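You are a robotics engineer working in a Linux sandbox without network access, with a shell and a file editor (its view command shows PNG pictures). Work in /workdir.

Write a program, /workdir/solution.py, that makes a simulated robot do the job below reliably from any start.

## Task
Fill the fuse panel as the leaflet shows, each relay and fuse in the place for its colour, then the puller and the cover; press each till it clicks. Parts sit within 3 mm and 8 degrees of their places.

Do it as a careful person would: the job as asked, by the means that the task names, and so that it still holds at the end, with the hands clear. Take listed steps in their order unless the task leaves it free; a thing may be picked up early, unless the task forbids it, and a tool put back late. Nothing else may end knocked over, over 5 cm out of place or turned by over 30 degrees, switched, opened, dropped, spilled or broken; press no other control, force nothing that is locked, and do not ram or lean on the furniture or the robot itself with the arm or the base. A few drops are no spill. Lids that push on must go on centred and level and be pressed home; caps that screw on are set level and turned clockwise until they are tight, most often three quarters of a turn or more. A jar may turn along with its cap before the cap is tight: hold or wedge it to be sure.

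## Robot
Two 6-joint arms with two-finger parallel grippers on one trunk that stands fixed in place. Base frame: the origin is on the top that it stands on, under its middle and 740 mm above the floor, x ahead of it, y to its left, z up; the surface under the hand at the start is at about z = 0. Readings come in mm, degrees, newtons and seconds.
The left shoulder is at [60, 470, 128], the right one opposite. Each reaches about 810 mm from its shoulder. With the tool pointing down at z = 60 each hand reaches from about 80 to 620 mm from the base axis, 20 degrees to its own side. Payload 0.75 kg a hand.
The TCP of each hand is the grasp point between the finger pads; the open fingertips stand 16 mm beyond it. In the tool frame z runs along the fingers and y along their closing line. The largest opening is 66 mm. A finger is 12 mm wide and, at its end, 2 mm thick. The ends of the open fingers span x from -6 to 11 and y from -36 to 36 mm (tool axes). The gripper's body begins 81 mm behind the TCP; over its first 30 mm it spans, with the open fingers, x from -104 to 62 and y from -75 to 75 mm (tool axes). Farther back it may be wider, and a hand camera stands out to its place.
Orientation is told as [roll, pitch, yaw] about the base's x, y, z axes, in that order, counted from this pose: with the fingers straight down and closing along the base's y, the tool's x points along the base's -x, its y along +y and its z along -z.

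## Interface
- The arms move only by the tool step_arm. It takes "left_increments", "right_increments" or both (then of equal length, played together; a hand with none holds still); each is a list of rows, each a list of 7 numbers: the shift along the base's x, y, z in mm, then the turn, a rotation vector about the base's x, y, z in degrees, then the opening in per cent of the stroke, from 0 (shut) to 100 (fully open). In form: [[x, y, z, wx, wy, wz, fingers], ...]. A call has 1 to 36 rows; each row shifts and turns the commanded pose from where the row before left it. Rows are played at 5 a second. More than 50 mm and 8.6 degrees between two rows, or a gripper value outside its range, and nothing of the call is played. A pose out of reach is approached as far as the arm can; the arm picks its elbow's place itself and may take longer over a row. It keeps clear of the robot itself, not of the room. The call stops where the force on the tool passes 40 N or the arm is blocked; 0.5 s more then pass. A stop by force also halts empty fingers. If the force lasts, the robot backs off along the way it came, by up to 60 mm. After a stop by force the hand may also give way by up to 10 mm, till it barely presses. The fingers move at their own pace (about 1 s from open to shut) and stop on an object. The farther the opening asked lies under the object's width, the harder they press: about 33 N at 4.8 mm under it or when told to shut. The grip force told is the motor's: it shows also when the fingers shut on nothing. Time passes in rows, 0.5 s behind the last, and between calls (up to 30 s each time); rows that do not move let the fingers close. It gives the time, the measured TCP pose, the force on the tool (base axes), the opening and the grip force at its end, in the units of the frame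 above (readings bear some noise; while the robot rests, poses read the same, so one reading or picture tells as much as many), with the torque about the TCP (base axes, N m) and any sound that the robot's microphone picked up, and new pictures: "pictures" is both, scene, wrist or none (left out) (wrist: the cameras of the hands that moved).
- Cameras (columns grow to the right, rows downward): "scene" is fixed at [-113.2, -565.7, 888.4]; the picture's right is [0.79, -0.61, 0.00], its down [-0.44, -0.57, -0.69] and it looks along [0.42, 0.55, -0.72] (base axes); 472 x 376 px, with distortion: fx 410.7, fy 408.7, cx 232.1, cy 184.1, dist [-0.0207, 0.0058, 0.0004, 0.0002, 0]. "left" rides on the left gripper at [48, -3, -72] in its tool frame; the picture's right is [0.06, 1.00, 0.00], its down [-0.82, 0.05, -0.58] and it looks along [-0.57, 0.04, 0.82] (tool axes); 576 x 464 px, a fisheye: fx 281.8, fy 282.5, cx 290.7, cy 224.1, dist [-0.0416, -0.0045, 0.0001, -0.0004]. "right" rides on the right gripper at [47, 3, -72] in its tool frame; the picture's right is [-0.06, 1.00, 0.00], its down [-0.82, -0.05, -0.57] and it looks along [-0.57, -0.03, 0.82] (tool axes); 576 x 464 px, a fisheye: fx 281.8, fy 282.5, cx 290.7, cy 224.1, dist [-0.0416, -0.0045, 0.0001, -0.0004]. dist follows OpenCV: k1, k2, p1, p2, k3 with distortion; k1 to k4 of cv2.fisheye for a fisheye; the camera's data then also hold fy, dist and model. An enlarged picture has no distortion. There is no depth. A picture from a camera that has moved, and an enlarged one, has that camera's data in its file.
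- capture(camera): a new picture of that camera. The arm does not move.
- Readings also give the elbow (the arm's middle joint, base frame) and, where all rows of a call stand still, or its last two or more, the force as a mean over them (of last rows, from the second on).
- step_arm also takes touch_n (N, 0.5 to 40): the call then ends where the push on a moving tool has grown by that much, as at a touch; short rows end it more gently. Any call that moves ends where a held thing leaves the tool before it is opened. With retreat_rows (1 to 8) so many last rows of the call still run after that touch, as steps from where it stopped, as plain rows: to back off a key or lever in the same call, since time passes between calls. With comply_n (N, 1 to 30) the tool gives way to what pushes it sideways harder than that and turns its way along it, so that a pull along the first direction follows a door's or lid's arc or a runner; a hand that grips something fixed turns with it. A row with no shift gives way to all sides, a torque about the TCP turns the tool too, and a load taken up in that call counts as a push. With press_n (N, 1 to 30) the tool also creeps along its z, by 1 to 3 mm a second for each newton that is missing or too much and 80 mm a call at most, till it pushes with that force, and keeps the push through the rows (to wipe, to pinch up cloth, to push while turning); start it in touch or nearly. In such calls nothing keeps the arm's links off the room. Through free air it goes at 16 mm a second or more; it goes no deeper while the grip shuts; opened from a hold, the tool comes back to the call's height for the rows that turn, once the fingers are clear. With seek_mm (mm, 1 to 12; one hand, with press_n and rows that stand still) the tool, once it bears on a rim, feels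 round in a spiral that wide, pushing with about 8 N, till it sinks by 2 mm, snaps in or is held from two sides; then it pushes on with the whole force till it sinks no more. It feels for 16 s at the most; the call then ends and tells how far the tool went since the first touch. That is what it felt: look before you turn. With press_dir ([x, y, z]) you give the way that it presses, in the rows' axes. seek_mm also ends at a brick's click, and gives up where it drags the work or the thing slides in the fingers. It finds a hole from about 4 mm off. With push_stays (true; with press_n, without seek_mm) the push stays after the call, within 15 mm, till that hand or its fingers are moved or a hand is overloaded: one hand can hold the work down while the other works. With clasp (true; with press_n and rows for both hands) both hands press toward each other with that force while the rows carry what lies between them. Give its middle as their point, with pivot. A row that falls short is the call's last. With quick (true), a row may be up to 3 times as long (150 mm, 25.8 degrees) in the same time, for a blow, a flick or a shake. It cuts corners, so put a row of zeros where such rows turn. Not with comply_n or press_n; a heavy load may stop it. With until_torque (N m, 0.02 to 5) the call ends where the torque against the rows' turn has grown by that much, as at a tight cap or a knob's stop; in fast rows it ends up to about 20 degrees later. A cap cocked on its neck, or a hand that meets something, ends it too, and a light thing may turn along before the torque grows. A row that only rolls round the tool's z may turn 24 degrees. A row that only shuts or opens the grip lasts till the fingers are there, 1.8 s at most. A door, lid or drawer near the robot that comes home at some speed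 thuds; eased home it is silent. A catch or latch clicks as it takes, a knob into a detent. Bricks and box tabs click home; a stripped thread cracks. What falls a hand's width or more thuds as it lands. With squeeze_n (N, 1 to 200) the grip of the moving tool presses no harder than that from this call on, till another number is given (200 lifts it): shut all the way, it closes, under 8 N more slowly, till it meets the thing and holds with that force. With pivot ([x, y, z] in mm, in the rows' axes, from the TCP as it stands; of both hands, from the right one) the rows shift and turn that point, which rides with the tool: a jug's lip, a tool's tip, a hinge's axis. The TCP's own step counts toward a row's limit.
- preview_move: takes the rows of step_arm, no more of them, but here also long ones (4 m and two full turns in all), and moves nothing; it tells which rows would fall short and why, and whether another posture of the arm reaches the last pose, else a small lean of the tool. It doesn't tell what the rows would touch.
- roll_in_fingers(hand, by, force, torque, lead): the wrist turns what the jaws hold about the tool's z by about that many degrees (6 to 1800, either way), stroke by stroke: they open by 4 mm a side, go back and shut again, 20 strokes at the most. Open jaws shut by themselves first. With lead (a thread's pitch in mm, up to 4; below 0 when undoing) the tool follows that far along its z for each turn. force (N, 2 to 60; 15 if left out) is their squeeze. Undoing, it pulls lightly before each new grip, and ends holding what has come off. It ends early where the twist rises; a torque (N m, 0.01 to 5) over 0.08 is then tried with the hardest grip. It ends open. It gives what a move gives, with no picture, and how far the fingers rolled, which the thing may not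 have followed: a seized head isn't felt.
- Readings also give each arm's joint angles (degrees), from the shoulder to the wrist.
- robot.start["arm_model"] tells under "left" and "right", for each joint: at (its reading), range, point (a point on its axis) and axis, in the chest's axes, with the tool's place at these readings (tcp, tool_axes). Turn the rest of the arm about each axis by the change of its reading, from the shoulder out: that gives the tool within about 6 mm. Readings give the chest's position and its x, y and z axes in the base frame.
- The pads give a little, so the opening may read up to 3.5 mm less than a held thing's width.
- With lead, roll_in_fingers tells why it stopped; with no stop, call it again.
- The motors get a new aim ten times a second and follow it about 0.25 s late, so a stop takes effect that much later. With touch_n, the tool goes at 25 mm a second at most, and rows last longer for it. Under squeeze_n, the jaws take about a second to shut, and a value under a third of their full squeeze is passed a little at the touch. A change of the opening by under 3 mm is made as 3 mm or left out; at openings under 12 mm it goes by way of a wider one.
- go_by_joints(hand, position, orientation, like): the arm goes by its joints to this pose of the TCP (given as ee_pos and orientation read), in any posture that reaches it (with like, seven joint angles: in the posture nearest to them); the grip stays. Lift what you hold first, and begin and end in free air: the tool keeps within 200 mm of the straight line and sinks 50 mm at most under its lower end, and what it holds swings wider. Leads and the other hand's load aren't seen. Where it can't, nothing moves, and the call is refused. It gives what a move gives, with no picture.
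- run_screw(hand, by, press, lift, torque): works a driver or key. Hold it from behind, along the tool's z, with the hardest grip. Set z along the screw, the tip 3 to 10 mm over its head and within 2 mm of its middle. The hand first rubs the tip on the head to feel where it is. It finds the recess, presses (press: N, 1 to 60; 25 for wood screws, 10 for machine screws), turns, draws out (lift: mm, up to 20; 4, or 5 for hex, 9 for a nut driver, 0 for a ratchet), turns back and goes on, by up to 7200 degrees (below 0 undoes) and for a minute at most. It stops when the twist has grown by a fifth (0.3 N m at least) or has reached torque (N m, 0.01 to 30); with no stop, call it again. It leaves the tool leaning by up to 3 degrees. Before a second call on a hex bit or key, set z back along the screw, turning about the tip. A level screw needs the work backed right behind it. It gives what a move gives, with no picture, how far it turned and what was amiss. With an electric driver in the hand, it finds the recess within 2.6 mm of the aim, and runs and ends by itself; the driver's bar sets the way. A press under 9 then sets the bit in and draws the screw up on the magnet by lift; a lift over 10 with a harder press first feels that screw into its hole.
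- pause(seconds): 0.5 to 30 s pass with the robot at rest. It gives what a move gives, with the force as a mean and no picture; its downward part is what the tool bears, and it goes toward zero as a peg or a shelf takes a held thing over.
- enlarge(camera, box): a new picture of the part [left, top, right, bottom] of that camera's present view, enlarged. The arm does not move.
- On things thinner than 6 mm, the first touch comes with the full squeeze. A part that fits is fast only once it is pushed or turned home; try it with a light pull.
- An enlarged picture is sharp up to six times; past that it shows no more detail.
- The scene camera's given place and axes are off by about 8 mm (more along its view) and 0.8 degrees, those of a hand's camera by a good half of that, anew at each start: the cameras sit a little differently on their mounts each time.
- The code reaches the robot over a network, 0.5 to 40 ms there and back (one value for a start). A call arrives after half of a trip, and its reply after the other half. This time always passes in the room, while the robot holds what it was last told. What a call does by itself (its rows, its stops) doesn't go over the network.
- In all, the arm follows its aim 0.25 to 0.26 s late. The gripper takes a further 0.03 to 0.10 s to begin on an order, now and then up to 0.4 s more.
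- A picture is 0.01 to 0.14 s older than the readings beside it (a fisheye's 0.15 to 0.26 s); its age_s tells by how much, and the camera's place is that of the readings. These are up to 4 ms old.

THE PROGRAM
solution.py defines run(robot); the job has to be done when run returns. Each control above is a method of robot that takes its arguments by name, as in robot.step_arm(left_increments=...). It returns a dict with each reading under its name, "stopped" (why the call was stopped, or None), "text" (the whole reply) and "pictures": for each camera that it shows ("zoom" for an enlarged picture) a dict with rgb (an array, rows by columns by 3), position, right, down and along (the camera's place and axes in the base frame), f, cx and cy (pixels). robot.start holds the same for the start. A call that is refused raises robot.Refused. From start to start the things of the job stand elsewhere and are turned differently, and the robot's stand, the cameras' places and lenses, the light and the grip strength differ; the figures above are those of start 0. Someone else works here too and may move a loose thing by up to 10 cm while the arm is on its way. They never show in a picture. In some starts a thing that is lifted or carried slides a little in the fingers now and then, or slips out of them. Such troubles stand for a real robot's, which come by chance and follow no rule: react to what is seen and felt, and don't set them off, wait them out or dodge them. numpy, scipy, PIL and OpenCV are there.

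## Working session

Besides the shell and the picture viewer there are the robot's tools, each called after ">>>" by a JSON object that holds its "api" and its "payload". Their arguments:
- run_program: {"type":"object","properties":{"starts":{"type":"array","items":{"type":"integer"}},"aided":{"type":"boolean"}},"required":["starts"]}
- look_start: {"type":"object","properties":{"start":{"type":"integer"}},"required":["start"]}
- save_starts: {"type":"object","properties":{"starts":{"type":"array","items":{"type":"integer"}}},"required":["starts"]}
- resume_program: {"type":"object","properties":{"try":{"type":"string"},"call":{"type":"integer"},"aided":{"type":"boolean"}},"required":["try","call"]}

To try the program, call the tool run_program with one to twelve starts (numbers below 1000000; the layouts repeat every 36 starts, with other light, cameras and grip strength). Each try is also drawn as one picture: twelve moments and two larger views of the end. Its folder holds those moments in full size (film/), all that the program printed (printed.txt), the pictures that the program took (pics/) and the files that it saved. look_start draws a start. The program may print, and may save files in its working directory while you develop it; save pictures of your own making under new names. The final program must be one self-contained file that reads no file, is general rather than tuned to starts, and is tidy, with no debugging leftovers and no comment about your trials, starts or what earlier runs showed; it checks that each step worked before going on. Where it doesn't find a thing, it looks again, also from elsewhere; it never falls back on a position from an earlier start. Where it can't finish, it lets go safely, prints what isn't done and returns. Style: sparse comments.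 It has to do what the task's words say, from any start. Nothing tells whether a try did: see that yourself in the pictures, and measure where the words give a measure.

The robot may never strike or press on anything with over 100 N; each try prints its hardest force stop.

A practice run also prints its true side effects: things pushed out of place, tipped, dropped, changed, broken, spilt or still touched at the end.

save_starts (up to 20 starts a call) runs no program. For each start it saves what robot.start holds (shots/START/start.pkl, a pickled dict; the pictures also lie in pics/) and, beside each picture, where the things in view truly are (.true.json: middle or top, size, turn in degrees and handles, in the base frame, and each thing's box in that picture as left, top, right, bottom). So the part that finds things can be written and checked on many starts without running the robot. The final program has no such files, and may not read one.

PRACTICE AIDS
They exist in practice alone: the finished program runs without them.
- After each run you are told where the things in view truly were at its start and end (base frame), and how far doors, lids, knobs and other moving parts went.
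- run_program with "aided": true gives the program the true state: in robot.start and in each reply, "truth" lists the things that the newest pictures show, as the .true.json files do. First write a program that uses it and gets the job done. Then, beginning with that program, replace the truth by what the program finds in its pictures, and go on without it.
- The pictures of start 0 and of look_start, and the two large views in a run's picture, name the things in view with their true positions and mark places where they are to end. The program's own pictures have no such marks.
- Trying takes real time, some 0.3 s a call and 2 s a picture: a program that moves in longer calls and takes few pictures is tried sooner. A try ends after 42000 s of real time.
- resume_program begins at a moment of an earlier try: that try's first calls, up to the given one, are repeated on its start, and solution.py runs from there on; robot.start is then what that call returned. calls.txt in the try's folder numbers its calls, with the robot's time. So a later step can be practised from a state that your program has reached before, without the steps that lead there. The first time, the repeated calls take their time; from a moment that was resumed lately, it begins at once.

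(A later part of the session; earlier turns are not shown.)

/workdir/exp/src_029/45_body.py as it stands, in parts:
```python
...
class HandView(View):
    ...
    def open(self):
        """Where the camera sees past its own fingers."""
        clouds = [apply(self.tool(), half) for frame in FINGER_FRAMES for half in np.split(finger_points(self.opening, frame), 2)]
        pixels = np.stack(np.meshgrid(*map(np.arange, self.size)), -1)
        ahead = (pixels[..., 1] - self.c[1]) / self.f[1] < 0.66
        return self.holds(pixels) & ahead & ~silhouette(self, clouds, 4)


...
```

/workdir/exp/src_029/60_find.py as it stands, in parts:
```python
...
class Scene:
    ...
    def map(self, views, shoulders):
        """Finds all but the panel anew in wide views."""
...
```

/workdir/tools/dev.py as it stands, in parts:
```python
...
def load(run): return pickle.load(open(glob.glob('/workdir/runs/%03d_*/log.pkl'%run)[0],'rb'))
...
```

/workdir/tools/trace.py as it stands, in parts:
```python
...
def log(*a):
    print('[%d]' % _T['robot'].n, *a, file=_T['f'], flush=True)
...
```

```bash
cd /workdir && cat src/70_plan* src/75_grasp* 
```

```text
# ---------------------------------------------------------------- planning

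SIGHT = unit([-np.tan(8 * DEG), 0, 1])  # in the tool's axes: the middle of what the fingers leave in view


def upright(x, y, z, heading=0, slant=0):
    """The tool pointing down, or slanted towards its heading."""
    return pose(about(2, heading * DEG) @ about(1, -slant * DEG) @ DOWN, (x, y, z))


def vantage(arm, target, distance, relief, unlike=()):
    """A pose for a close look at a point, unlike the lines of sight used before, and its cost."""
    headings, slants = np.array(list(itertools.product(range(-180, 180, 15), (0, 10, 20, 30, 40)))).T
    tools = np.tile(np.eye(4), (len(slants), 1, 1))
    tools[:, :3, :3] = about(2, headings * DEG) @ about(1, -slants * DEG) @ DOWN
    tools[:, :3, 3] = target - tools[:, :3, :3] @ (arm.mount[:3, 3] + distance * SIGHT)
    sights = tools[:, :3, :3] @ SIGHT
    ray = target + [0, 0, 3] - sights[:, None] * np.arange(25, 100, 4)[:, None]
    cost = slants / 10 + np.abs(headings) / 60 + 3 * (relief.gap(ray, 8) < 0)
    cost += np.maximum(6 - arm.room(tools), 0) * 4 + 50 * (relief.gap(carried(tools, hand_points(FULL_OPENING)), 12) < 10)
    for sight in unlike:
        cost += 12 * ramp(lean(sights, sight), 25, 10)
    return tools[cost.argmin()], cost.min()


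def route(arm, tool, relief, points):
    """A joint path to a pose that keeps the points, which ride with the tool, above all things."""
    goal, here, options = arm.solve(tool), arm.true(), []
    least = min(arm.room_at(goal), arm.room_at(arm.q), 2) - 2
    for floor in (0, 70, 110, 140, 180, 220)[2 * (np.linalg.norm((tool - here)[:2, 3]) > 70):]:
        up, over = (raised(arm, t, floor) for t in (here, tool))
        for middle in (arm.swing(over, up), arm.line(arm.true(over), 26, up)):
            if np.abs(np.diff([up, *middle], axis=0)).max() > 15 * DEG:
                continue
            rise = arm.line(arm.true(up)) if np.abs(up - arm.q).max() > 0.1 * DEG else np.zeros((0, 6))
            sink = arm.line(tool, 20, over) if np.abs(over - goal).max() > 0.1 * DEG else np.zeros((0, 6))
            tools = arm.true(np.array([up, *middle]))
            away = np.minimum(*(np.linalg.norm(tools[:, :2, 3] - t[:2, 3], axis=1) for t in (here, tool)))
            clouds = carried(tools, points)
            spare = np.where(away > 25, relief.gap(clouds, 14) - 22, relief.gap(clouds, 5) - 6).min()
            spare = min(spare, 10 * (arm.room_at(middle).min() - least))
            options.append((spare, np.concatenate([rise, middle, sink])))
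            if spare >= 0:
                return options[-1][1]
    return max(options, key=lambda option: option[0])[1] if options else arm.swing(goal)


def raised(arm, tool, floor):
    """Joint angles for the pose lifted towards a height, as far as the arm has room."""
    lifts = np.linspace(0, max(0, floor - tool[2, 3]), 12)
    q = arm.solve([shift(z=z) @ tool for z in lifts])
    room = arm.room_at(q)
    return q[np.cumprod(room >= min(room[0], 0)).sum() - 1]


# ---------------------------------------------------------------- grasps

TIP = np.array([3.1, 0, 16])  # between the fingertips, in the tool's axes
CONTACT = TIP - [0, 0, 5]
PAD = np.array([TIP + [x, 0, -z] for x in (-4, 0, 4) for z in np.arange(0.5, 10)])
TIP_POINTS = FINGER_POINTS[FINGER_POINTS[:, 2] > -32]
DEPTH = {'cube': 11, 'slim': 10, 'fuse': 12, 'puller': 18, 'cover': 14}  # of a grip from the top
SYMMETRIES = {kind: (0,) if kind in KEYED else (0, 180) for kind in HEIGHT}
HOVER = 50


def poses(r, p):
    out = np.zeros(np.broadcast_shapes(r.shape[:-2], p.shape[:-1]) + (4, 4))
    out[..., :3, :3], out[..., :3, 3], out[..., 3, 3] = r, p, 1
    return out


def gripped_box(kind, axis):
    return HANDLE if kind == 'cover' else BODY[kind] - [[0, 0, BLADE * (axis == 2)], [0, 0, 0]]


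class Hold:
    """A thing between an arm's fingers; at is its pose in the tool's frame."""

    def __init__(self, arm, thing, at):
        self.arm, self.thing, self.kind, self.at, self.origin = arm, thing, thing.kind, at, None

    def axis(self):
        return np.abs(self.at[1, :3]).argmax()

    def width(self):
        return np.ptp(gripped_box(self.kind, self.axis())[:, self.axis()])

    def points(self):
        return np.concatenate([block_points(self.at, b) for b in self.thing.shape.boxes])

    def pose(self):
        return self.arm.true() @ self.at

    def release(self):
        """The opening that just lets go."""
        return max(self.width() + 4, 13)


def grips(thing):
    """Tool poses in the thing's frame that come from above: closing axis, square pose, skewed pose, cost."""
    kind, top = thing.kind, HEIGHT[thing.kind]
    middles = [(axis, [0, 0, z], cost + 1.5 * axis * (kind == 'puller')) for axis in ((0,) if kind == 'cover' else (0, 1))
               for z, cost in ((top - DEPTH[kind] + 5, 0.3), (top / 2, 0.2), (6.5, 0))[:1 if kind == 'cover' else 3]]
    if BLADES.get(kind):
        middles += [(2, [x, 0, (top - BLADE) / 2], 3) for x in ((-8.15, 8.15) if kind == 'fuse' else (0,))]
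    skews = [(0, 0)] + [(yaw, roll) for yaw in (0, -15, 15) for roll in (0, -10, 10, -20, 20) if (yaw or roll) and kind in BODY]
    for (axis, middle, cost), angle, flip in itertools.product(middles, range(0, 360, 10), (1, -1)):
        y = flip * np.eye(3)[axis]
        z = about(axis, angle * DEG) @ np.eye(3)[axis - 1]
        square_on = np.c_[np.cross(y, z), y, z]
        for yaw, roll in skews if thing.at[2, :3] @ z < -0.45 else ():
            r = square_on @ about(2, yaw * DEG) @ about(0, roll * DEG)
            tilt = lean(thing.at[:3, :3] @ r[:, 2], -EZ)
            if tilt < 52:
                yield (axis, *(pose(m, middle - m @ CONTACT) for m in (square_on, r)),
                       cost + 0.03 * tilt + 0.08 * abs(yaw) + 0.1 * abs(roll))


def contact_share(kind, axis, grip):
    """How much of the worse pad meets its face."""
    b, shares = gripped_box(kind, axis), []
    pad, way = carried(grip, PAD), grip[:, None, :3, 1]
    for face in b[:, axis]:
        met = pad + way * ((face - pad[..., axis]) / way[..., axis])[..., None]
        shares.append(((met > b[0] - 0.01) & (met < b[1] + 0.01)).all(-1).mean(-1))
    return np.minimum(*shares)


def free_grasps(thing, relief):
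    """For each grip, the best depth and opening among the things around: square pose, skewed pose, opening, cost."""
    axis, square_on, skewed, cost = map(np.array, zip(*grips(thing)))
    way = np.abs(skewed[:, :3, 1])
    along = way[np.arange(len(way)), axis]
    width = np.array([np.ptp(gripped_box(thing.kind, k)[:, k]) for k in range(3)])[axis] / along + 14 * np.sqrt(1 - along.clip(0, 1) ** 2)
    best = [np.zeros(len(axis)), width, np.full(len(axis), np.inf)]
    for margin, penalty in ((5, 0), (3, 0.5), (2, 1.5), (1, 3)):
        tools, back = thing.at @ skewed, np.zeros(len(axis))
        apart_by = tools[:, None, :3, 1] * (width / 2 + margin)[:, None, None]
        points = np.concatenate([carried(tools, TIP_POINTS * [1, s, 1]) + s * apart_by for s in (1, -1)], 1)
        for _ in range(3):
            short = 0.7 - relief.gap(points - back[:, None, None] * tools[:, None, :3, 2], min(margin, 4))
            back += np.clip(short, 0, 20) / -tools[:, 2, 2]
        grip, share = skewed @ poses(np.eye(3), -back[:, None] * EZ), np.zeros(len(axis))
        for k in set(axis):
            share[axis == k] = contact_share(thing.kind, k, grip[axis == k])
        total = np.where((short < 0.2) & (share > 0.15), cost + penalty + 5 * ramp(share, 0.6, 0.15), np.inf)
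        best = np.where(total < best[2], [back, width + 2 * margin, total], best)
    back = poses(np.eye(3), -best[0][:, None] * EZ)
    return square_on @ back, skewed @ back, best[1], best[2]


def tightness(room):
    return np.where(room > 1, 3 * ramp(room, 9, 1), np.inf)


def seating(hold, seat, relief):
    """How an arm can put what it holds into its seat: cost, and the hold the right way round."""
    options = []
    for angle in SYMMETRIES[hold.kind]:
        at = hold.at @ turn(EZ, angle)
        tool = seat @ inv(at)
        room = min(hold.arm.room(tool), hold.arm.room(shift(z=40) @ tool) + 2)
        held, opened = (relief.gap(apply(tool, finger_points(opening))) for opening in (hold.width(), hold.release()))
        tilt, depth = lean(tool[:3, 2], -EZ), HEIGHT[hold.kind] - apply(inv(at), TIP)[2]
        cost = tightness(room) + 0.05 * tilt + 0.003 * lean(tool[:3, 0], -EX) + 0.6 * max(-1 - opened, 0)
        cost += 0.15 * max(abs(depth - DEPTH[hold.kind]) - 3, 0)
        free = held > -2.5 and relief.gap(apply(tool, PALM_POINTS), 6) > 4
        options.append((cost if free and tilt < 32 and hold.axis() < 2 and depth > 4 else np.inf, at))
    return min(options, key=lambda option: option[0])


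def hands_gap(relative, openings):
    """The room between two hands, the second standing at this pose in the frame of the first."""
    gaps = []
    for at, mine, theirs in ((relative, *openings), (inv(relative), *openings[::-1])):
        points = apply(at, hand_points(theirs))
        gaps += [(points @ planes[:, :3].T + planes[:, 3]).max(1).min()
                 for planes in finger_solids(mine) + [box_planes(b + [[-3], [3]]) for b in PALM]]
    return min(gaps)


MEETINGS = np.array(list(itertools.product((170, 210, 260, 320), (-40, 0, 40), (120, 170), (-20, 0, 20), (-30, -15, 0, 15, 30),
                                           range(-180, 180, 15))), float)  # x, y, z, yaw, roll, pitch


def meeting(hold, taker, seat, relief):
    """Where the other hand can take a part over by its top: cost, the part's pose, and that hand's hold."""
    giver, give, best = hold.arm, inv(hold.at), (np.inf, None, None)
    for x in (EX, -EX) if hold.axis() == 0 else (EY, -EY) if hold.axis() == 1 else ():
        r = axes(-EZ, x)
        take = pose(r, [0, 0, HEIGHT[hold.kind] - DEPTH[hold.kind]] - r @ TIP)
        taken = Hold(taker, hold.thing, inv(take))
        after = seating(taken, seat, relief)[0]
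        if after == np.inf or min(hands_gap(hold.at @ take @ shift(z=-back), (hold.width(), taken.width() + 10)) for back in (0, 15, 30)) < 1:
            continue
        left, right = (give[:3, 2], take[:3, 2])[::1 if giver.hand == 'left' else -1]
        frame = axes(right - left, left + right + 1e-3 * give[:3, 1])
        yaw, roll, pitch = MEETINGS[:, 3:].T * DEG
        places = poses(about(2, yaw) @ about(0, roll) @ about(1, pitch) @ axes(EY, -EZ) @ frame.T, MEETINGS[:, :3])
        room = np.min([arm.room(places @ grip @ shift(z=-back)) + back / 25
                       for arm, grip in ((giver, give), (taker, take)) for back in (0, 70)], 0)
        cost = after + tightness(room - 1) + np.abs(MEETINGS - [190, 0, 120, 0, 0, 0]) @ [0.006, 0.003, 0.004, 0.005, 0.005, 0.006]
        for k in np.argsort(cost)[:20]:
            points = np.concatenate([apply(places[k] @ grip, hand_points(50)) for grip in (give, take)])
            if cost[k] < best[0] and relief.gap(points, 12) > 25:
                best = cost[k], places[k], taken
    return best


def setting_down(hold, nexts, relief):
    """A free place to put a part for one of these arms to take it again: cost and the tool's pose."""
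    size = size_of(hold.kind)
    cells = grid(0)[::4, ::4].reshape(-1, 3)
    cells = cells[(cells[:, 0] > 110) & (cells[:, 0] < 480) & (np.abs(cells[:, 1]) < 340)]
    room = np.max([np.min([arm.room(poses(DOWN, cells + [0, 0, z])) for z in (15, 70)], 0) for arm in nexts], 0)
    price = tightness(room - 4) + np.linalg.norm(cells - [190, 0, 0], axis=1) / 200
    price += sum(cost * (relief.under(cells, margin) > 0) for margin, cost in ((26, 1e3), (34, 2), (42, 1), (52, 0.4)))
    cells, price = cells[np.argsort(price)[:40]], np.sort(price)[:40]
    rests = [r for r in QUARTER_TURNS if (r[0, 2] > 0 or r[0, 0] > 0 and r[2, 2]) and r[2] @ hold.at[2, :3] < -0.5]
    r = (about(2, np.arange(0, 360, 15) * DEG)[:, None] @ rests).reshape(-1, 3, 3)
    heights = np.abs(r[:, 2]) @ size / 2 + BLADE * bool(BLADES[hold.kind]) * (r[:, 2, 2] > 0.5)
    unsteady = 3 * ((heights > size.min() / 2 + 1.5) | (np.abs(r[:, 2, 2]) > 0.5))
    tools = poses(r, heights[:, None] * EZ) @ shift(*-BODY[hold.kind].mean(0)) @ inv(hold.at)
    drop = np.maximum(0.7 - carried(tools, hand_points(hold.width() + 8))[..., 2].min(1), 0)
    tilt = lean(tools[:, :3, 2], -EZ)
    tools = poses(np.eye(3), cells[:, None] + drop[:, None] * EZ) @ tools
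    room = np.minimum(hold.arm.room(tools), hold.arm.room(shift(z=HOVER) @ tools))
    cost = price[:, None] + tightness(room) + np.where(drop < 14, 0.02 * tilt + 0.2 * drop + unsteady, np.inf)
    tools, cost = tools[cost < 100], cost[cost < 100]
    for batch in np.array_split(np.argsort(cost), len(cost) // 50 + 1):
        for k in batch[relief.gap(carried(tools[batch], PALM_POINTS), 8) > 6]:
            return cost[k], tools[k]
    return np.inf, None


def next_step(hold, other, seat, relief):
    """The best thing to do with what a hand holds: cost, name of the step, its plan. Without a seat, it is put aside."""
    arms, steps = (hold.arm, other), []
    if seat is not None:
        cost, at = seating(hold, seat, relief)
        steps.append((cost, 'seat', at))
    if seat is not None and hold.kind in BODY and steps[0][0] > 1:
        cost, *plan = meeting(hold, other, seat, relief)
        steps.append((cost + 1, 'hand over', plan))
    if hold.kind in BODY and min([step[0] for step in steps], default=np.inf) > 5.5:
        givers = [arm for arm, inserter in zip(arms, arms[::-1])
                  if seat is None or inserter.room(upright(*seat[:3, 3] + [0, 0, 60])) > 2]
        cost, tool = setting_down(hold, givers or arms, relief)
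        steps.append((cost + 5.5 * (seat is not None), 'set down', tool))
    return min(steps, key=lambda step: step[0])


def best_grasp(thing, arms, seat, relief, shunned=()):
    """The best way to take a thing for what is to come: the hold, the tool's pose in the thing's frame, the opening."""
    square_on, skewed, openings, cost = free_grasps(thing, relief)
    tools, best, known = thing.at @ skewed, (np.inf, None), {}
    rooms = [np.min([arm.room(t) for t in (tools, tools @ shift(z=-HOVER), shift(z=35) @ tools)], 0) for arm in arms]
    costs = cost + tightness(np.array(rooms))
    for tried in shunned:
        costs += 1.5 * (np.einsum('nij,ij->n', tools[:, :3, :3], tried[:3, :3]) > 2.9)
        costs += 1.5 * (np.abs(tools[:, :3, 1] @ tried[:3, 1]) > 0.85)
    for n, k in zip(*np.unravel_index(np.argsort(costs, None), costs.shape)):
        if costs[n, k] >= best[0] or len(known) > 60:
            break
        way = tools[k] @ np.array([shift(z=-back) for back in (0, 10, 25, HOVER)])
        if relief.gap(carried(way, finger_points(openings[k])), 1).min() < -0.5 or relief.gap(carried(way, PALM_POINTS), 6).min() < 4:
            continue
        hold, key = Hold(arms[n], thing, inv(square_on[k])), (n, *np.rint(square_on[k, :3] * [9, 9, 9, 0.3]).ravel())
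        if key not in known:
            known[key] = next_step(hold, arms[1 - n], seat, relief)[0]
        if costs[n, k] + known[key] < best[0]:
            best = costs[n, k] + known[key], (hold, skewed[k], openings[k])
    return best
```

```bash
cd /workdir && cat src/80_job*
```

```text
# ---------------------------------------------------------------- getting about and looking

SURVEY = (  # x, y, z, heading, slant of the left and the right hand
    ((360, 470, 280, 10, -10), (360, -150, 250, 15, -3)), ((170, 310, 280, 0, -15), (170, -90, 280, -5, -10)),
    ((380, 330, 280, 25, -10), (260, -220, 280, 0, -10)), ((360, 150, 250, -15, -3), (170, -310, 280, 0, -15)),
    ((170, 90, 280, 5, -10), (380, -330, 280, -25, -10)))


class Explorer:
    """Moves the hands through free air and keeps the scene up to date."""

    def __init__(self, robot):
        self.body, self.scene = Body(robot), Scene()
        self.arms, self.sights, self.hold, self.surveys = self.body.arms, [], None, 0
        for arm in self.arms:
            self.body.glide(arm, arm.q)

    def other(self, arm):
        return self.arms[arm is self.arms[0]]

    def holds(self, arm):
        return self.hold is not None and self.hold.arm is arm

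    def move(self, arm, path, rest=0):
        stopped = self.body.play({arm: path}, rest)
        if self.holds(arm) and arm.opening < 3:
            raise Trouble(f'the {self.hold.thing} slipped out of the {arm.hand} hand')
        if stopped:
            raise Trouble(f'the {arm.hand} hand was stopped: {stopped}')

    def go(self, arm, tool, rest=0):
        """To a pose in free air, above whatever lies between."""
        points = hand_points(max(arm.grip, arm.opening))
        if self.holds(arm):
            points = np.r_[points, self.hold.points()]
        self.move(arm, route(arm, tool, self.scene.relief(), points), rest)

    def lift(self, arm, by, rest=0):
        self.move(arm, arm.line(arm.true(raised(arm, arm.true(), arm.true()[2, 3] + by)), 14), rest)

    def park(self, arm):
        arm.correct()
        tool = upright(260, np.sign(arm.shoulder[1]) * 330, 200)
        if np.linalg.norm(arm.true()[:3, 3] - tool[:3, 3]) > 25:
            self.go(arm, tool)

    def sight(self, view, guess, cov, least=300):
        """Fits the panel in a view; if that is good, keeps it for the calibration and gives the panel's seeming pose."""
        screens, veiled = view.fingers(), self.holds(view.arm) and self.hold.kind == 'cover'
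        if self.holds(view.arm):
            screens += placed(view.tool() @ self.hold.at, self.hold.thing.shape.solids)
        fit = Fit(self.scene.face, guess, cov, [view], screens)
        if fit.share < (0.5 if veiled else 0.64) or fit.count < least:
            return None
        if self.scene.panel is None:
            self.sights.append((view.arm, view.q, inv(fit.at) @ view.tool(), fit.cov))
        return fit.at

    def register(self, view, mm=3.0, degrees=0.8):
        """Corrects the view and its arm by the panel, if enough of that shows."""
        arm, tool, panel = view.arm, view.tool(), self.scene.panel.at
        seen = self.sight(view, panel, sway(tool, panel, mm, degrees), 120)
        if seen is not None:
            arm.correct(view.q, panel @ inv(seen) @ tool)
            view.at = arm.true(view.q) @ arm.mount
        return seen is not None

    def survey(self):
        """Looks over the whole bench, from other places each time."""
        body, scene, views = self.body, self.scene, []
        if self.surveys > 4:
            raise Unfinished('not all things are to be found')
        aside = np.array([[0, 0, 0, 0, 0], [-25, 20, -20, 20, 12], [-15, -25, -35, -20, 5]][self.surveys % 3])
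        self.surveys += 1
        for arm in self.arms:
            if scene.panel:
                self.park(arm)
            arm.grip = FULL_OPENING
        body.play({arm: arm.line(shift(z=np.clip(240 - arm.true()[2, 3], 0, 60)) @ arm.true()) for arm in self.arms})
        for pair in SURVEY:
            body.play({arm: arm.swing(arm.solve(upright(*p + aside))) for arm, p in zip(self.arms, pair)}, rest=1)
            views += [body.look(arm) for arm in self.arms]
        if scene.panel is None:
            for arm in self.arms:
                place_camera(arm, [view for view in views if view.arm is arm])
            views += self.find_panel(views)
        for view in views:
            view.at = view.arm.true(view.q) @ view.arm.mount
        scene.map(views, [arm.shoulder for arm in self.arms])
        for arm in self.arms:
            self.park(arm)

    def find_panel(self, views):
        """Places the panel and calibrates both arms on it; gives the further views that this took."""
        def spot(view):
            guess = spot_panel(view, view.tool())
            return guess and self.sight(view, *guess)

        found = [at for at in map(spot, views) if at is not None]
        if not found:
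            raise Trouble('the panel is not in sight')
        panel, more = calibrate(self.arms, self.sights, flat(found[0])), []
        for arm, side in zip(self.arms, (1, -1)):
            other = self.other(arm)
            self.body.play({other: other.swing(other.solve(upright(260, -side * 330, 250)))})
            for dx, heading, slant in ((-70, -40 * side, 10), (10, 10 * side, -5), (-30, -80 * side, 5)):
                tools = [upright(panel[0, 3] + dx, panel[1, 3] + side * dy, 175, heading, slant) for dy in range(20, 250, 20)]
                tools = [tool for tool in tools if arm.room(tool) > 6]
                if tools:
                    self.body.play({arm: arm.swing(arm.solve(tools[0]))}, rest=1)
                    more.append(self.body.look(arm))
                    self.sight(more[-1], panel, sway(more[-1].tool(), panel, 5, 1.5))
        self.scene.panel = Thing('panel', 'black', calibrate(self.arms, self.sights, panel))
        return more

    def examine(self, thing):
        """Looks closely at a thing and what lies around it, from a new side."""
        scene, cover = self.scene, thing.kind == 'cover'
        place, relief = thing.middle() + [0, 0, 35 * cover], scene.relief(thing)
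        options = [(arm, *vantage(arm, place, 250 if cover else 200, relief, thing.sights)) for arm in self.arms]
        arm, tool, _ = min(options, key=lambda option: option[2] + np.linalg.norm(option[0].shoulder - place) / 200)
        thing.sights.append(tool[:3, :3] @ SIGHT)
        self.park(self.other(arm))
        arm.correct()
        arm.grip = FULL_OPENING
        self.go(arm, tool, rest=1)
        wide = self.body.look(arm)
        self.register(wide)
        if cover:
            seat = scene.panel.at @ shift(z=LEDGE + 2)
            fit = fit_cover(seat if np.linalg.norm((seat - thing.at)[:2, 3]) < 30 else thing.at, wide)
            at = fit.at if fit.at[2, 3] > LEDGE / 2 else flat(fit.at)
            scene.cover = Thing('cover', 'clear', at) if fit.share > 0.68 else find_cover([wide], True)
            if scene.cover:
                scene.cover.merit, scene.cover.fresh = fit.share, fit.share > 0.68
                scene.cover.sights, scene.cover.shunned = thing.sights, thing.shunned
        else:
            scene.update(self.body.look(arm, place + corners(box(115, 115, 10))), wide)

    def locate(self, kind, colour, seat):
        """A loose thing of this colour that has just been seen well."""
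        def doubt(thing):
            trouble = len(thing.shunned) + len(thing.sights) * (not thing.sure)
            promise = 2 * thing.fresh * thing.sure + 4 * min(thing.merit, 0.55) + 4 * at_seat(thing, seat)
            return trouble - promise + thing.middle()[1] * seat[1, 3] / 1e5

        for _ in range(30):
            things = [thing for thing in (self.scene.cover, *self.scene.loose) if thing and thing.colour == colour]
            things = [thing for thing in things if len(thing.sights) < 3 or (thing.sure and kind != 'cover') or thing.merit > 0.5]
            if not things:
                self.survey()
                continue
            thing = min(things, key=doubt)
            if thing.fresh and (thing.sure or len(thing.sights) >= 3):
                thing.sure = True
                return thing
            self.examine(thing)
        raise Trouble(f'the {colour} {kind} is not to be made out')
```

```bash
cd /workdir && cat src/90_work*
```

```text
# ---------------------------------------------------------------- the work

TRAVEL = {'cube': BLADE, 'slim': BLADE, 'fuse': BLADE, 'puller': 13.6, 'cover': DECK - LEDGE}  # from the mouth to the seat
ENTERED = {'cube': 8, 'slim': 8, 'fuse': 8, 'puller': 6.5, 'cover': 5}  # lower than this over the seat, it has found its way in
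FORCES = (6, 12, 19, 26, 32, 38, 44)
DITHER = (0, 0, 1.5, -1.5)  # along the tool's x, which a single view tells least well


def around(at, kind, margin):
    """Points for an enlarged view of a part, or of the cover's handle."""
    b = HANDLE if kind == 'cover' else gripped_box(kind, 2 * bool(BLADES[kind]))
    return apply(at, corners(b + np.array([[-margin], [margin]]) * (1 + (kind == 'puller'))))


def stripe_turn(view, kind, at):
    """The turn about its axis that brings a relay's stripe to where it shows, and how plain that is."""
    (outer, inner), ends = KEYED[kind]
    x = np.add.outer([outer - 0.6, (outer + inner) / 2, inner + 0.8], np.arange(-1.5, 1.6, 0.25))
    points = np.stack(np.broadcast_arrays(x[..., None], np.linspace(*ends, 25)[2:-2], HEIGHT[kind]), -1)
    angles, marks = range(0, 360, 90 if kind == 'cube' else 180), []
    for angle in angles:
        pale = np.log(view.sample(view.smooth.min(-1), view.project(apply(at @ turn(EZ, angle), points))) + 9)
        steps = pale[1] - pale[::2]
        marks.append(max(np.percentile((sign * steps).min(0), 20, axis=1).max() for sign in (1, -1)[:1 + (kind == 'cube')]))
    return angles[np.argmax(marks)], max(marks) - sorted(marks)[-2]


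class Fitter(Explorer):
    def install(self, kind, colour, seat):
        """Brings a thing of this colour into its seat."""
        for thing in self.scene.loose:
            thing.fresh, thing.sights = False, []
        for _ in range(16):
            try:
                if self.bring(self.locate(kind, colour, seat), seat):
                    self.scene.seat(Thing(kind, colour, seat))
                    return
            except Trouble as trouble:
                print(f'{colour} {kind}: {trouble}')
                self.recover()
        raise Unfinished(f'the {colour} {kind} would not go in')

    def bring(self, thing, seat):
        """Takes a thing as far towards its seat as one go allows; tells whether it is in."""
        cramping = self.lies_on(thing) + [other for other in self.scene.loose if other is not thing and at_seat(other, seat)]
        plan = None if cramping else best_grasp(thing, self.arms, seat, self.scene.relief(thing), thing.shunned)[1]
        if plan is None:
            thing, seat, plan = self.make_room(thing, cramping)
            if plan is None:
                return False
        self.pick(thing, *plan)
        dither = itertools.cycle(DITHER)
        for _ in range(6):
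            hold = self.hold
            cost, step, plan = next_step(hold, self.other(hold.arm), seat, self.scene.relief())
            if cost == np.inf:
                break
            if step == 'set down':
                self.set_down(plan)
                return False
            if step == 'hand over':
                self.hand_over(*plan)
            else:
                hold.at = plan
                if self.plug_in(seat, next(dither)):
                    return True
        raise Trouble('it sits badly in the fingers')

    def lies_on(self, thing):
        """The loose parts that lie on this one."""
        points = apply(thing.at, BODY[thing.kind].mean(0) + 0.8 * LATTICE * size_of(thing.kind)) if thing.kind in BODY else None
        return [other for other in self.scene.loose if points is not None and other is not thing and other.sure
                and apart(other, thing) < 40 and other.middle()[2] > thing.middle()[2]
                and Relief(other.blocks()).gap(points) < 0]

    def make_room(self, thing, cramping):
        """Looks again at what hems in a thing or its seat; gives a part to put aside, and the plan to take it."""
        near = [other for other in self.scene.loose if other is not thing and apart(other, thing) < 60]
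        for other in cramping + sorted(near, key=lambda other: apart(other, thing)):
            if not other.sure and len(other.sights) < 2:
                self.examine(other)
                return thing, None, None
            if not other.sure:
                self.scene.loose.remove(other)
                return thing, None, None
            if other.colour not in ('brown', 'white'):
                plan = best_grasp(other, self.arms, None, self.scene.relief(other), other.shunned)[1]
                if plan:
                    return other, None, plan
        thing.fresh = False
        thing.shunned.append(np.zeros((4, 4)))
        raise Trouble('there is no way to take it')

    # ---- taking and laying down

    def behold(self, arm, thing, mm, degrees):
        """Fits a thing right under the hand."""
        view, scene = self.body.look(arm, around(thing.at, thing.kind, 9)), self.scene
        cov = sway(shift(*thing.middle() + [0, 0, 40 * (thing.kind == 'cover')]), thing.at, mm, degrees)
        screens = view.fingers() + block_solids(blocks_of([*scene.carriers, *scene.seated]))
        screens += block_solids(scene.panel.blocks()) if thing.at[2, 3] > 20 else []
        return Fit(thing.shape, thing.at, cov, [view], screens, floor=0.03)

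    def pick(self, thing, hold, grip, opening):
        body, arm, kind = self.body, hold.arm, thing.kind
        self.park(self.other(arm))
        thing.fresh, arm.grip = False, opening
        self.go(arm, thing.at @ grip @ shift(z=-HOVER), rest=1)
        fit = self.behold(arm, thing, 2.5, [0.7, 0.7, 3] if np.abs(thing.at[2, :3]).max() > 0.998 else 4)
        tool = fit.at @ grip
        if fit.share < min(0.7, thing.merit - 0.12) or np.linalg.norm((tool - thing.at @ grip)[:3, 3]) > 11:
            thing.sure = kind == 'cover'
            raise Trouble('it does not lie as expected')
        thing.shunned.append(tool)
        thing.at, relief = fit.at, self.scene.relief()
        ways = [tool @ shift(z=-back) for back in (14, 20, 28, 36)]
        above = next((way for way in ways if relief.gap(apply(way, finger_points(opening)), 7) > 4), ways[-1])
        body.line_up(arm, above, tool, 1.2, 3)
        self.move(arm, arm.line(tool, 8))
        body.grip(arm, 0, squeeze_n=12 if hold.axis() == 2 else 200)
        if not -4.5 < arm.opening - hold.width() < 4:
            body.grip(arm, max(opening, arm.opening + 6))
            self.move(arm, arm.line(above))
            raise Trouble('the fingers missed it')
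        self.scene.forget(thing)
        self.hold, hold.origin = hold, tool
        self.lift(arm, 45, rest=1)
        self.look_in_hand(doubtful=kind in BODY and (kind != 'puller' or thing.at[2, 2] < 0.9))

    def look_in_hand(self, doubtful=False):
        """Finds how the thing sits between the fingers; gives by how many mm and degrees that has changed."""
        hold = self.hold
        arm, kind, before = hold.arm, hold.kind, hold.at

        def worth(fit):
            return fit.support + 4 * (fit.at[:3, 2] @ before[:3, 2] > 0.7)

        view = self.body.look(arm, None if kind == 'cover' else around(hold.pose(), kind, 9))
        view.at, fits = arm.mount, []
        screens = finger_solids(arm.opening) + placed(inv(arm.true()) @ self.scene.panel.at, self.scene.face.solids) * (kind != 'cover')
        for wide in (1, 2.5):
            cov = sway(shift(*CONTACT), before, [2 * wide, 0.7, 2 * wide], [2, 4 * wide, 2])
            fit = Fit(hold.thing.shape, before, cov, [view], screens, floor=0.03)
            striped = kind in KEYED and lean(fit.at[:3, 2], -EZ) < 35
            if fit.share > 0.4 and (doubtful or (striped and stripe_turn(view, kind, fit.at)[1] < 0.25)):
                fit = max(turned_fits(kind, turned_alike(kind, fit.at), 1, 2, view, screens), key=worth)
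            fits.append(fit)
            if fit.share > 0.75:
                break
        fit = max(fits, key=worth)
        if fit.share < 0.5:
            raise Trouble('it is not to be made out between the fingers')
        hold.at = fit.at
        if kind in KEYED and lean(hold.at[:3, 2], -EZ) < 35:
            angle, plainness = stripe_turn(view, kind, hold.at)
            hold.at = hold.at @ turn(EZ, angle * (plainness > 0.25))
        change = twist(inv(before) @ hold.at)
        return np.linalg.norm(change[:3]) + np.linalg.norm(change[3:]) / DEG

    def set_down(self, tool):
        hold, arm = self.hold, self.hold.arm
        self.park(self.other(arm))
        self.go(arm, shift(z=30) @ tool)
        self.move(arm, arm.line(tool, 8))
        self.hold = None
        self.body.grip(arm, hold.width() + 9)
        thing = hold.thing
        thing.at, thing.fresh, thing.merit, thing.sights, thing.shunned = tool @ hold.at, True, 0.9, [], thing.shunned[:-1]
        self.scene.remember(thing)
        self.move(arm, arm.line(arm.true() @ shift(z=-40)))

    def hand_over(self, place, taken):
        body, hold = self.body, self.hold
        giver, taker, depth = hold.arm, taken.arm, DEPTH[hold.kind]
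        giver.correct()
        self.go(giver, place @ inv(hold.at), rest=1)
        if self.look_in_hand() > 7:
            return
        place, taker.grip = hold.pose(), taken.width() + 10
        tool = place @ inv(taken.at)
        self.go(taker, tool @ shift(z=-depth - 65))
        self.move(taker, taker.line(tool @ shift(z=-depth - 18)), rest=1)
        view = body.look(taker, around(place, hold.kind, 12))
        screens = view.fingers() + placed(giver.true(), finger_solids(giver.opening))
        fit = Fit(hold.thing.shape, place, spread([3, 3, 1.5], 1), [view], screens, floor=0.03)
        if fit.share > 0.55:
            tool = fit.at @ inv(taken.at)
        body.line_up(taker, tool @ shift(z=-depth - 7), tool, 1.2, 3)
        self.move(taker, taker.line(tool, 8))
        body.grip(taker, 0, squeeze_n=200)
        if -4.5 < taker.opening - taken.width() < 3:
            self.hold, taken.origin = taken, None
            done = giver
        else:
            done = taker
        body.grip(done, (hold if done is giver else taken).width() + 10)
        self.move(done, done.line(done.true() @ shift(z=-65)))
        self.park(done)
        self.look_in_hand()

    # ---- plugging in

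    def plug_in(self, seat, dither):
        """Lowers the held thing into its seat and presses it home; tells whether it got in."""
        body, hold = self.body, self.hold
        arm, travel, entered = hold.arm, TRAVEL[hold.kind], ENTERED[hold.kind]

        def at(height):
            return seat @ shift(z=height) @ inv(hold.at) @ shift(x=dither)

        self.park(self.other(arm))
        arm.correct()
        self.go(arm, at(travel + 16), rest=1)
        if self.look_in_hand() > 12:
            return False
        self.register(body.look(arm))
        for _ in range(2):
            body.line_up(arm, at(travel + 4), at(travel - 5), 0.8)
            self.register(body.look(arm), 1.5, 0.4)
            if np.linalg.norm((arm.true() @ hold.at - at(0) @ hold.at)[:2, 3]) < 1:
                break
        else:
            body.line_up(arm, at(travel + 4), at(travel - 5), 0.8)
        body.heard.clear()
        self.move(arm, np.r_[arm.line(at(travel - 5), 4), arm.line(at(0), 4, arm.solve(at(travel - 5)))], rest=1)
        self.press(arm, at(0), entered)
        if not body.heard and (arm.true() - at(0))[2, 3] < entered:
            self.look_in_hand()
        *aside, height = (hold.pose() - seat)[:3, 3]
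        if not body.heard and not (-4.5 < height < entered and np.linalg.norm(aside) < 4):
            self.move(arm, arm.line(at(travel + 16)), rest=1)
            return False
        self.hold = None
        body.grip(arm, hold.release())
        self.lift(arm, 32, rest=1)
        if not body.heard:
            hold.thing.at = seat @ shift(z=max(height, 1))
            self.press_home(arm, hold.thing, seat)
        return True

    def press(self, arm, tool, entered):
        """Pushes down towards a pose, harder and harder, until it has clicked and is home, is stuck outside or slides off."""
        for force in FORCES:
            *aside, height = (arm.true() - tool)[:3, 3]
            home = self.body.heard and force > (26 if height < 1.5 else 32)
            if home or height < -4 or np.linalg.norm(aside) > 6 or (force > 12 and height > entered):
                break
            if self.body.push(arm, arm.solve(tool), force):
                break
        self.body.push(arm, arm.q, 0)

    def press_home(self, arm, thing, seat):
        """Presses with shut fingers on a thing that stands in its seat; if it does not click, it counts as loose again."""
        body, r = self.body, axes(-EZ, arm.true()[:3, 0])
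        r = r if arm.room(pose(r, arm.true()[:3, 3])) > 2 else arm.true()[:3, :3]
        for last in (False, False, True):
            fit = self.behold(arm, thing, [1.5, 1.5, 2.5], [3, 3, 2])
            thing.fresh, thing.merit, thing.sights = fit.share > 0.55, fit.share, []
            thing.sure = thing.fresh or thing.kind == 'cover'
            if last or not thing.fresh:
                break
            top = apply(fit.at, [0, 0, HEIGHT[thing.kind]])
            tool = pose(r, [*top[:2], seat[2, 3] + HEIGHT[thing.kind]] - r @ TIP)
            body.grip(arm, 0)
            body.line_up(arm, shift(z=14) @ tool, tool, 1)
            body.play({arm: arm.line(shift(z=-2.5) @ tool, 4)}, rest=1)
            self.press(arm, tool, ENTERED[thing.kind])
            self.lift(arm, 24)
            if body.heard:
                return
            body.grip(arm, 30)
        self.scene.remember(thing)
        raise Trouble('it did not click')

    # ---- when something goes wrong

    def recover(self):
        """Frees both hands and brings them clear."""
        hold = self.hold
        for arm in self.arms:
            if not self.holds(arm) and lean(arm.true()[:3, 2], -EZ) > 25:
                self.body.play({arm: arm.line(arm.true() @ shift(z=-40))})
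        if hold and hold.arm.opening > 3:
            try:
                self.lift(hold.arm, 40)
                tool = setting_down(hold, self.arms, self.scene.relief())[1] if hold.kind in BODY else None
                if tool is not None or hold.origin is not None:
                    self.set_down(hold.origin if tool is None else tool)
                    hold.thing.fresh = False
            except Trouble as trouble:
                print(trouble)
        if self.hold:
            self.hold, thing = None, hold.thing
            self.body.grip(hold.arm, hold.width() + 10)
            place = hold.pose()[:3, 3] * [1, 1, 0]
            thing.at = flat(hold.pose()) if thing.kind == 'cover' else shift(*place + self.scene.terrain().under(place) * EZ)
            thing.sure, thing.fresh, thing.merit, thing.sights = thing.kind == 'cover', False, 0.6, []
            self.scene.remember(thing)
        for arm in self.arms:
            self.body.play({arm: arm.line(arm.true(raised(arm, arm.true(), 110)))})


def run(robot):
    fitter = Fitter(robot)
    scene = fitter.scene
    try:
        while scene.panel is None or (scene.cover is None and fitter.surveys < 3):
            with contextlib.suppress(Trouble):
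                fitter.survey()
        while len(scene.seated) < len(STEPS):
            fitter.install(*scene.due())
    except Unfinished as reason:
        print(f'Giving up: {reason}. Not done:', ', '.join(f'{colour} {kind}' for kind, colour, _, _ in STEPS[len(scene.seated):]))
    for arm in fitter.arms:
        with contextlib.suppress(Trouble):
            fitter.park(arm)
```

```bash
cd /workdir && cat exp/l1.py | head -30; python3 exp/l1.py 029_start80 630 640 left | cut -c1-260; grep -n -i "reach" runs/029_start80/trace.txt runs/029_start80/printed.txt | head
```

```text
import sys,pickle,numpy as np
run,a,b=sys.argv[1],int(sys.argv[2]),int(sys.argv[3]); h=sys.argv[4] if len(sys.argv)>4 else 'left'
f=open(f'/workdir/runs/{run}/log.pks','rb'); pickle.load(f)
while True:
    e=pickle.load(f)
    if e['n']>b: break
    if e['n']<a: continue
    r=e['reply']; kw={k:(len(v) if 'incr' in k else np.round(v,1).tolist() if k in('position','orientation') else v) for k,v in e['kw'].items() if k!='like'}
    print(e['n'],e['name'],kw,r.get(h+'_ee_pos'),r.get(h+'_orientation'),r.get(h+'_force'),r.get(h+'_opening'),r.get('stopped'),r.get('heard'))
630 step_arm {'left_increments': 34} [175.3, 353.1, 63.7] [-1.7, -31.3, -177.1] [0.0, -0.9, 2.0] 39.6 None None
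631 enlarge {'camera': 'left', 'box': [239, 96, 354, 211]} None None None None None None
632 step_arm {'left_increments': 1} [159.3, 354.9, 39.8] [-1.9, -29.7, -177.2] [0.5, 0.4, 2.6] 39.6 None None
633 go_by_joints {'hand': 'left', 'position': [155.1, 352.4, 32.5], 'orientation': [-0.9, -29.7, -178.8]} [155.8, 353.3, 32.7] [-1.2, -29.8, -178.3] [0.3, -0.7, 3.4] 39.6 None None
634 step_arm {'left_increments': 1} [162.2, 355.5, 41.8] [-1.8, -28.8, -177.4] [-1.0, -0.9, -3.6] 39.6 None None
635 go_by_joints {'hand': 'left', 'position': [155.7, 352.3, 32.6], 'orientation': [-0.8, -29.5, -178.9]} [156.8, 353.5, 32.1] [-1.3, -29.4, -178.4] [1.1, 0.2, 1.8] 39.6 None None
636 step_arm {'left_increments': 2} [153.4, 353.2, 26.7] [-1.2, -29.4, -178.4] [1.8, 0.1, 2.4] 39.6 None None
637 go_by_joints {'hand': 'left', 'position': [156.1, 351.3, 29.1], 'orientation': [-0.7, -28.8, -178.5]} [153.2, 353.2, 26.6] [-1.2, -29.4, -178.4] [0.4, 0.6, -1.8] 39.6 None None
638 step_arm {'left_increments': 3} [172.6, 354.7, 63.7] [-1.5, -29.1, -178.2] [-1.4, -0.3, -3.4] 39.6 None None
639 step_arm {'left_increments': 3} [172.6, 355.9, 111.9] [-1.8, -28.6, -177.5] [0.6, 1.1, -3.8] 39.6 None None
640 step_arm {'right_increments': 1} [172.6, 355.9, 112.4] [-1.8, -28.6, -177.5] [0.1, 0.5, -3.5] 39.6 None None
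runs/029_start80/trace.txt:372:[637]     STOPPED left hand out of reach, approached as far as the arm can
runs/029_start80/trace.txt:373:[637] TROUBLE the left hand was stopped: left hand out of reach, approached as far as the arm can
runs/029_start80/trace.txt:390:[665]     STOPPED left hand out of reach, approached as far as the arm can
runs/029_start80/trace.txt:391:[665] TROUBLE the left hand was stopped: left hand out of reach, approached as far as the arm can
runs/029_start80/printed.txt:1:green fuse: the left hand was stopped: left hand out of reach, approached as far as the arm can
runs/029_start80/printed.txt:3:green fuse: the left hand was stopped: left hand out of reach, approached as far as the arm can
```

```bash
cd /workdir && cat tools/trace.py tools/fault.py tools/rec.py; cat tools/replay.py
```

```text
# ---- development tracing
np.set_printoptions(precision=1, suppress=True, linewidth=200)
_T = dict(robot=None, k=0, f=None, fits=[])
def tw(t): return twist(t) * [1, 1, 1, 1 / DEG, 1 / DEG, 1 / DEG]
def log(*a):
    print('[%d]' % _T['robot'].n, *a, file=_T['f'], flush=True)
def _snap(view, fits, name):
    im = cv2.cvtColor(view.rgb, cv2.COLOR_RGB2BGR).copy()
    for f in fits:
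        if hasattr(f, 'seen'):
            for u, g in zip(f.seen['u'], f.seen['good']): cv2.circle(im, tuple(np.rint(u * 16).astype(int)), 12, (0, 255, 0) if g else (255, 0, 255), -1, cv2.LINE_AA, 4)
    cv2.putText(im, '%d %s' % (_T['robot'].n, name), (4, 18), 0, .6, (0, 255, 255), 1, cv2.LINE_AA)
    cv2.imwrite('t%04d_%s.jpg' % (_T['robot'].n, name.split()[0]), im)
_fit_init = Fit.__init__
def _fit(self, shape, guess, cov, views, *a, **k):
    _fit_init(self, shape, guess, cov, views, *a, **k)
    import sys
    who = sys._getframe(1).f_code.co_name
    if who in ('fit_cover', 'behold', 'look_in_hand', 'hand_over', 'sight', 'examine', 'pullers', 'check_seat') and len(views) == 1 and _T['f'] and sys._getframe(2).f_code.co_name != 'find_cover':
        log('    fit', who, views[0].arm.hand, '%.2f n%d' % (self.share, self.count), tw(inv(guess) @ self.at)); _snap(views[0], [self], '%s %.2f' % (who, self.share))
        _pickle.dump(dict(n=_T['robot'].n, who=who, kind=next((k for k, v in SHAPES.items() if v is shape), 'panel'), guess=guess, cov=cov, at=self.at, share=self.share, cam=views[0].at, screens=a[0] if a else ()), _T['g']); _T['g'].flush()
Fit.__init__ = _fit
def _wrap(cls, name, before=None, after=None):
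    f = getattr(cls, name)
    def g(self, *a, **k):
        if before: before(self, *a, **k)
        try: r = f(self, *a, **k)
        except Trouble as e:
            if name in ('bring', 'locate'): log('TROUBLE', e)
            raise
        if after: after(self, r, *a, **k)
        return r
    setattr(cls, name, g)
_rec = Fitter.recover
def _recover(self):
    _T['k'] += 1
    if _T['k'] > _T.get('limit', 14): raise SystemError('too many troubles')
    _rec(self)
Fitter.recover = _recover
def _things(L): return ' '.join('%s%s%s%.2f' % (t.colour, '' if t.sure else '?', t.middle().round().astype(int).tolist(), t.merit) for t in L)
def _save(self, *a, **k):
    lens = [a.lens for a in self.arms]
    _pickle.dump(dict(scene=self.scene, arms=self.arms, sights=self.sights, surveys=self.surveys, reply={k: v for k, v in self.body.reply.items() if k != 'pictures'}, n=_T['robot'].n), open('state%02d.pkl' % len(self.scene.seated), 'wb'))
Scene.__getstate__ = lambda s: dict(s.__dict__, ground=s.ground.astype(np.uint16), outside=s.outside.z.astype(np.uint8))
def _sets(s, d): s.__dict__.update(d); s.ground = s.ground.astype(np.float32); s.outside = Relief([], s.outside.astype(np.float32))
Scene.__setstate__ = _sets
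_wrap(Fitter, 'install', lambda s, *a: log('INSTALL', len(s.scene.seated), a[:2], 't=%.0f real=%.0f wait=%.0f' % (s.body.reply['clock'], _time.time() - _T['robot'].t0, _T['robot'].spent)))
_wrap(Fitter, 'bring'); _wrap(Fitter, 'locate')
_wrap(Explorer, 'survey', None, lambda s, r: log('survey', len(s.sights), tw(s.scene.panel.at), [a.offsets / DEG for a in s.arms], 'carriers', [c.at[:2, 3] for c in s.scene.carriers], 'cover', s.scene.cover and tw(s.scene.cover.at), _things(s.scene.loose)))
_wrap(Explorer, 'examine', lambda s, t: log('  examine', _things([t])))
def _upd(s, r, close, wide):
    L = [t for t in s.loose if t.fresh or not t.sure and t.merit == 0.3]; log('    seen', _things(L))
    _snap(close, [Fit(t.shape, t.at, spread(.01, .01), [close], searches=0) for t in L], 'close')
_wrap(Scene, 'update', None, _upd)
_wrap(Fitter, 'pick', lambda s, t, h, g, o: log('  pick', _things([t]), h.arm.hand, 'axis', h.axis(), 'open+%.0f' % (o - h.width()), 'tilt %.0f skew %.0f' % (lean((t.at @ g)[:3, 2], -EZ), np.linalg.norm(tw(h.at @ g)[3:]))))
_wrap(Fitter, 'hand_over', lambda s, p, t: log('  hand over at', p[:3, 3]))
_wrap(Fitter, 'set_down', lambda s, t: log('  set down', t[:3, 3]))
def _plug(s, seat, d): _T['seat'] = seat; _T['hold'] = s.hold; log('  plug in', s.hold.arm.hand, 'axis', s.hold.axis(), 'depth %.1f' % (HEIGHT[s.hold.kind] - apply(inv(s.hold.at), TIP)[2]), 'yaw %.0f' % lean((seat @ inv(s.hold.at))[:3, 0], -EX))
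_wrap(Fitter, 'plug_in', _plug, lambda s, r, *a: log('  plugged', r))
_wrap(Fitter, 'press_home', lambda s, *a: log('  press home'))
_wrap(Fitter, 'recover', lambda s: log('  recover'))
_wrap(Body, 'push', None, lambda s, r, arm, q, F: log('    push', F, tw(inv(_T['seat']) @ _T['hold'].pose()), arm.force, s.heard, r or ''))
_wrap(Body, 'line_up', None, lambda s, r, *a, **k: log('    line_up', r[:3]))
_wrap(Body, 'grip', None, lambda s, r, arm, o, **k: log('    grip', arm.hand, '%.1f' % o, arm.opening, s.reply[arm.hand + '_grip_force'], arm.force) if o == 0 else None)
_wrap(Body, 'send', None, lambda s, r, *a, **k: r and log('    STOPPED', r))
_st = stripe_turn
def stripe_turn(*a):
    r = _st(*a); log('    stripe', r[0], '%.2f' % r[1]); return r
_run = run
def run(robot):
    _T['robot'] = robot = Recorder(robot); _T['f'] = open('trace.txt', 'w'); _T['g'] = open('fits.pks', 'wb')
    try: _run(robot)
    finally: log('END real=%.0f' % (_time.time() - robot.t0))


# ---- development fault injection
import os as _os, sys as _sys
_FAULTS = {74: {10: 'above', 14: 'lift'}, 77: {12: 'above', 14: 'carry'}, 78: {13: 'above', 14: 'above'}}
_F = dict(_FAULTS.get(int(_os.getcwd().split('start')[-1]) if 'start' in _os.getcwd() else -1, {}))
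_lih = Fitter.look_in_hand
def _look(self, *a, **k):
    fr = _sys._getframe(1); who = fr.f_code.co_name; n = len(self.scene.seated); want = _F.get(n); arm = self.hold.arm
    phase = {'pick': 'lift', 'plug_in': 'above'}.get(who) or ('taker' if 'done' in fr.f_locals else 'meet')
    if want and phase == want.replace('carry', 'above'):
        del _F[n]
        if want == 'carry': self.move(arm, arm.line(shift(-15, -10, 45) @ arm.true()))
        log('  FAULT', want, self.hold.pose()[:3, 3])
        self.body.grip(arm, min(66, arm.opening + 14)); self.body.play({arm: [arm.q]}, rest=3); self.body.grip(arm, 0)
        if arm.opening > 3: log('  FAULT: still held', arm.opening)
        self.move(arm, [arm.q], rest=1)
    return _lih(self, *a, **k)
Fitter.look_in_hand = _look


# ---- development recorder
import pickle as _pickle, time as _time
class Recorder:
    def __init__(s, robot):
        s._r, s.start, s.Refused, s.log, s.t0 = robot, robot.start, robot.Refused, [], _time.time()
        s.f = open('log.pks', 'wb'); _pickle.dump(dict(name='start', reply=s.start), s.f); s.n = 0; s.tag = None; s.spent = 0
    def __getattr__(s, name):
        if name.startswith('_'): raise AttributeError(name)
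        def call(**kw):
            t = _time.time(); r = getattr(s._r, name)(**kw); s.n += 1; s.spent += _time.time() - t
            _pickle.dump(dict(name=name, kw=kw, reply=r, tag=s.tag, n=s.n), s.f); s.f.flush(); s.tag = None
            return r
        return call
exec(open('/workdir/tools/dev.py').read())
def scan(run, wanted):
    """call number -> (reply with the last readings, picture record); streams the log"""
    f=open(glob.glob(f'/workdir/runs/{run}*/log.pks')[0],'rb'); out={}; start=last=pickle.load(f)['reply']
    while len(out)<len(wanted):
        try: e=pickle.load(f)
        except Exception: break
        if 'left_ee_pos' in e['reply']: last=e['reply']
        if e['n'] in wanted: out[e['n']]=(last,e)
    return start,out
def arms_of(start,offsets=None):
    arms={h:Arm(start,h) for h in HANDS}
    for k,(h,arm) in enumerate(arms.items()):
        view=HandView(start['pictures'][h],arm); view.at=arm.mount
        fit=Fit(finger_shape(FULL_OPENING),np.eye(4),sway(arm.mount,np.eye(4),[3,3,5],[.3,.3,.5]),[view],floor=0.03)
        arm.mount=inv(fit.at)@arm.mount
        if offsets is not None: arm.offsets=np.array(offsets[k])*DEG
    return arms
def views(run,wanted,offsets=None):
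    start,got=scan(run,set(wanted)); arms=arms_of(start,offsets); out={}
    for n in wanted:
        last,e=got[n]; arm=arms[e['kw']['camera']]; arm.read(last); out[n]=HandView(list(e['reply']['pictures'].values())[0],arm)
    return out
def fits(run,keep):
    f=open(f'/workdir/runs/{run}/fits.pks','rb'); L=[]
    while True:
        try: L.append(pickle.load(f))
        except Exception: break
    L=[e for e in L if keep(e)]
    V=views(run,sorted({e['n'] for e in L}))
    import copy
    for e in L: e['view']=copy.copy(V[e['n']]); e['view'].at=e['cam']; e['run']=run
    return L
def tw(t): return twist(t)*[1,1,1,1/DEG,1/DEG,1/DEG]
exec(open('/workdir/tools/slim.py').read())
```

```bash
cd /workdir && cat > exp/l2.py <<'E'
import sys,pickle,numpy as np
run=sys.argv[1]; want=set(map(int,sys.argv[2:]))
f=open(f'/workdir/runs/{run}/log.pks','rb'); s=pickle.load(f)['reply']
print(s['arm_model']['left']['range'])
while True:
    try: e=pickle.load(f)
    except Exception: break
    if e['n']>max(want): break
    if e['n'] in want: print(e['n'],e['reply']['text'][:700]); print(e['kw'])
E
python3 exp/l2.py 029_start80 636; grep -l "out of reach" runs/02[2-9]*/trace.txt; grep -h "out of reach" runs/02[2-9]*/trace.txt | grep STOPPED
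```

```text
[[-175.0, 175.0], [-104.0, 70.0], [0.0, 0.0], [2.0, 178.0], [-175.0, 175.0], [-105.0, 126.0], [-175.0, 175.0]]
636 clock: 941.8
left_ee_pos: [153.4, 353.2, 26.7]
left_orientation: [-1.2, -29.4, -178.4]
left_force: [1.8, 0.1, 2.4]
left_ft_torque: [0.09, 0.07, 0.03]
left_opening: 39.6
left_grip_force: 0.0
left_joint angles: [31.7, -4.9, 0.0, 145.3, 16.0, 66.2, -156.9]
left_elbow: [89.0, 452.0, 431.9]
left hand out of reach, approached as far as the arm can: row 2 (row 2: the arm would meet the robot's body; short by 7.0 mm and 0.0 degrees)
right_ee_pos: [251.9, -324.3, 201.5]
right_orientation: [2.7, 2.6, 0.5]
right_force: [1.3, 0.9, -0.2]
right_ft_torque: [0.03, 0.01, -0.06]
right_opening: 13.2
right_grip_force: 0.2
right_joint angles: [34.2, -21.7, 0.0, 117.0, 3.7, 85.4, 33.3]
right_elbow: [13.9, -501.1,
{'left_increments': [[-3.429463130700384, -0.331335940306019, -6.141237379140506, -0.045994912559331594, 0.029953005519595757, -0.03782971399367054, np.float64(59.3939393939394)], [-3.3028272717577067, -0.49063421667028706, -5.752254171710177, -0.14431771259698778, 0.009878913713593984, -0.04171343276911711, np.float64(59.3939393939394)]]}
runs/024_start8/trace.txt
runs/029_start80/trace.txt
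[646]     STOPPED left hand out of reach, approached as far as the arm can
[656]     STOPPED left hand out of reach, approached as far as the arm can
[637]     STOPPED left hand out of reach, approached as far as the arm can
[665]     STOPPED left hand out of reach, approached as far as the arm can
```

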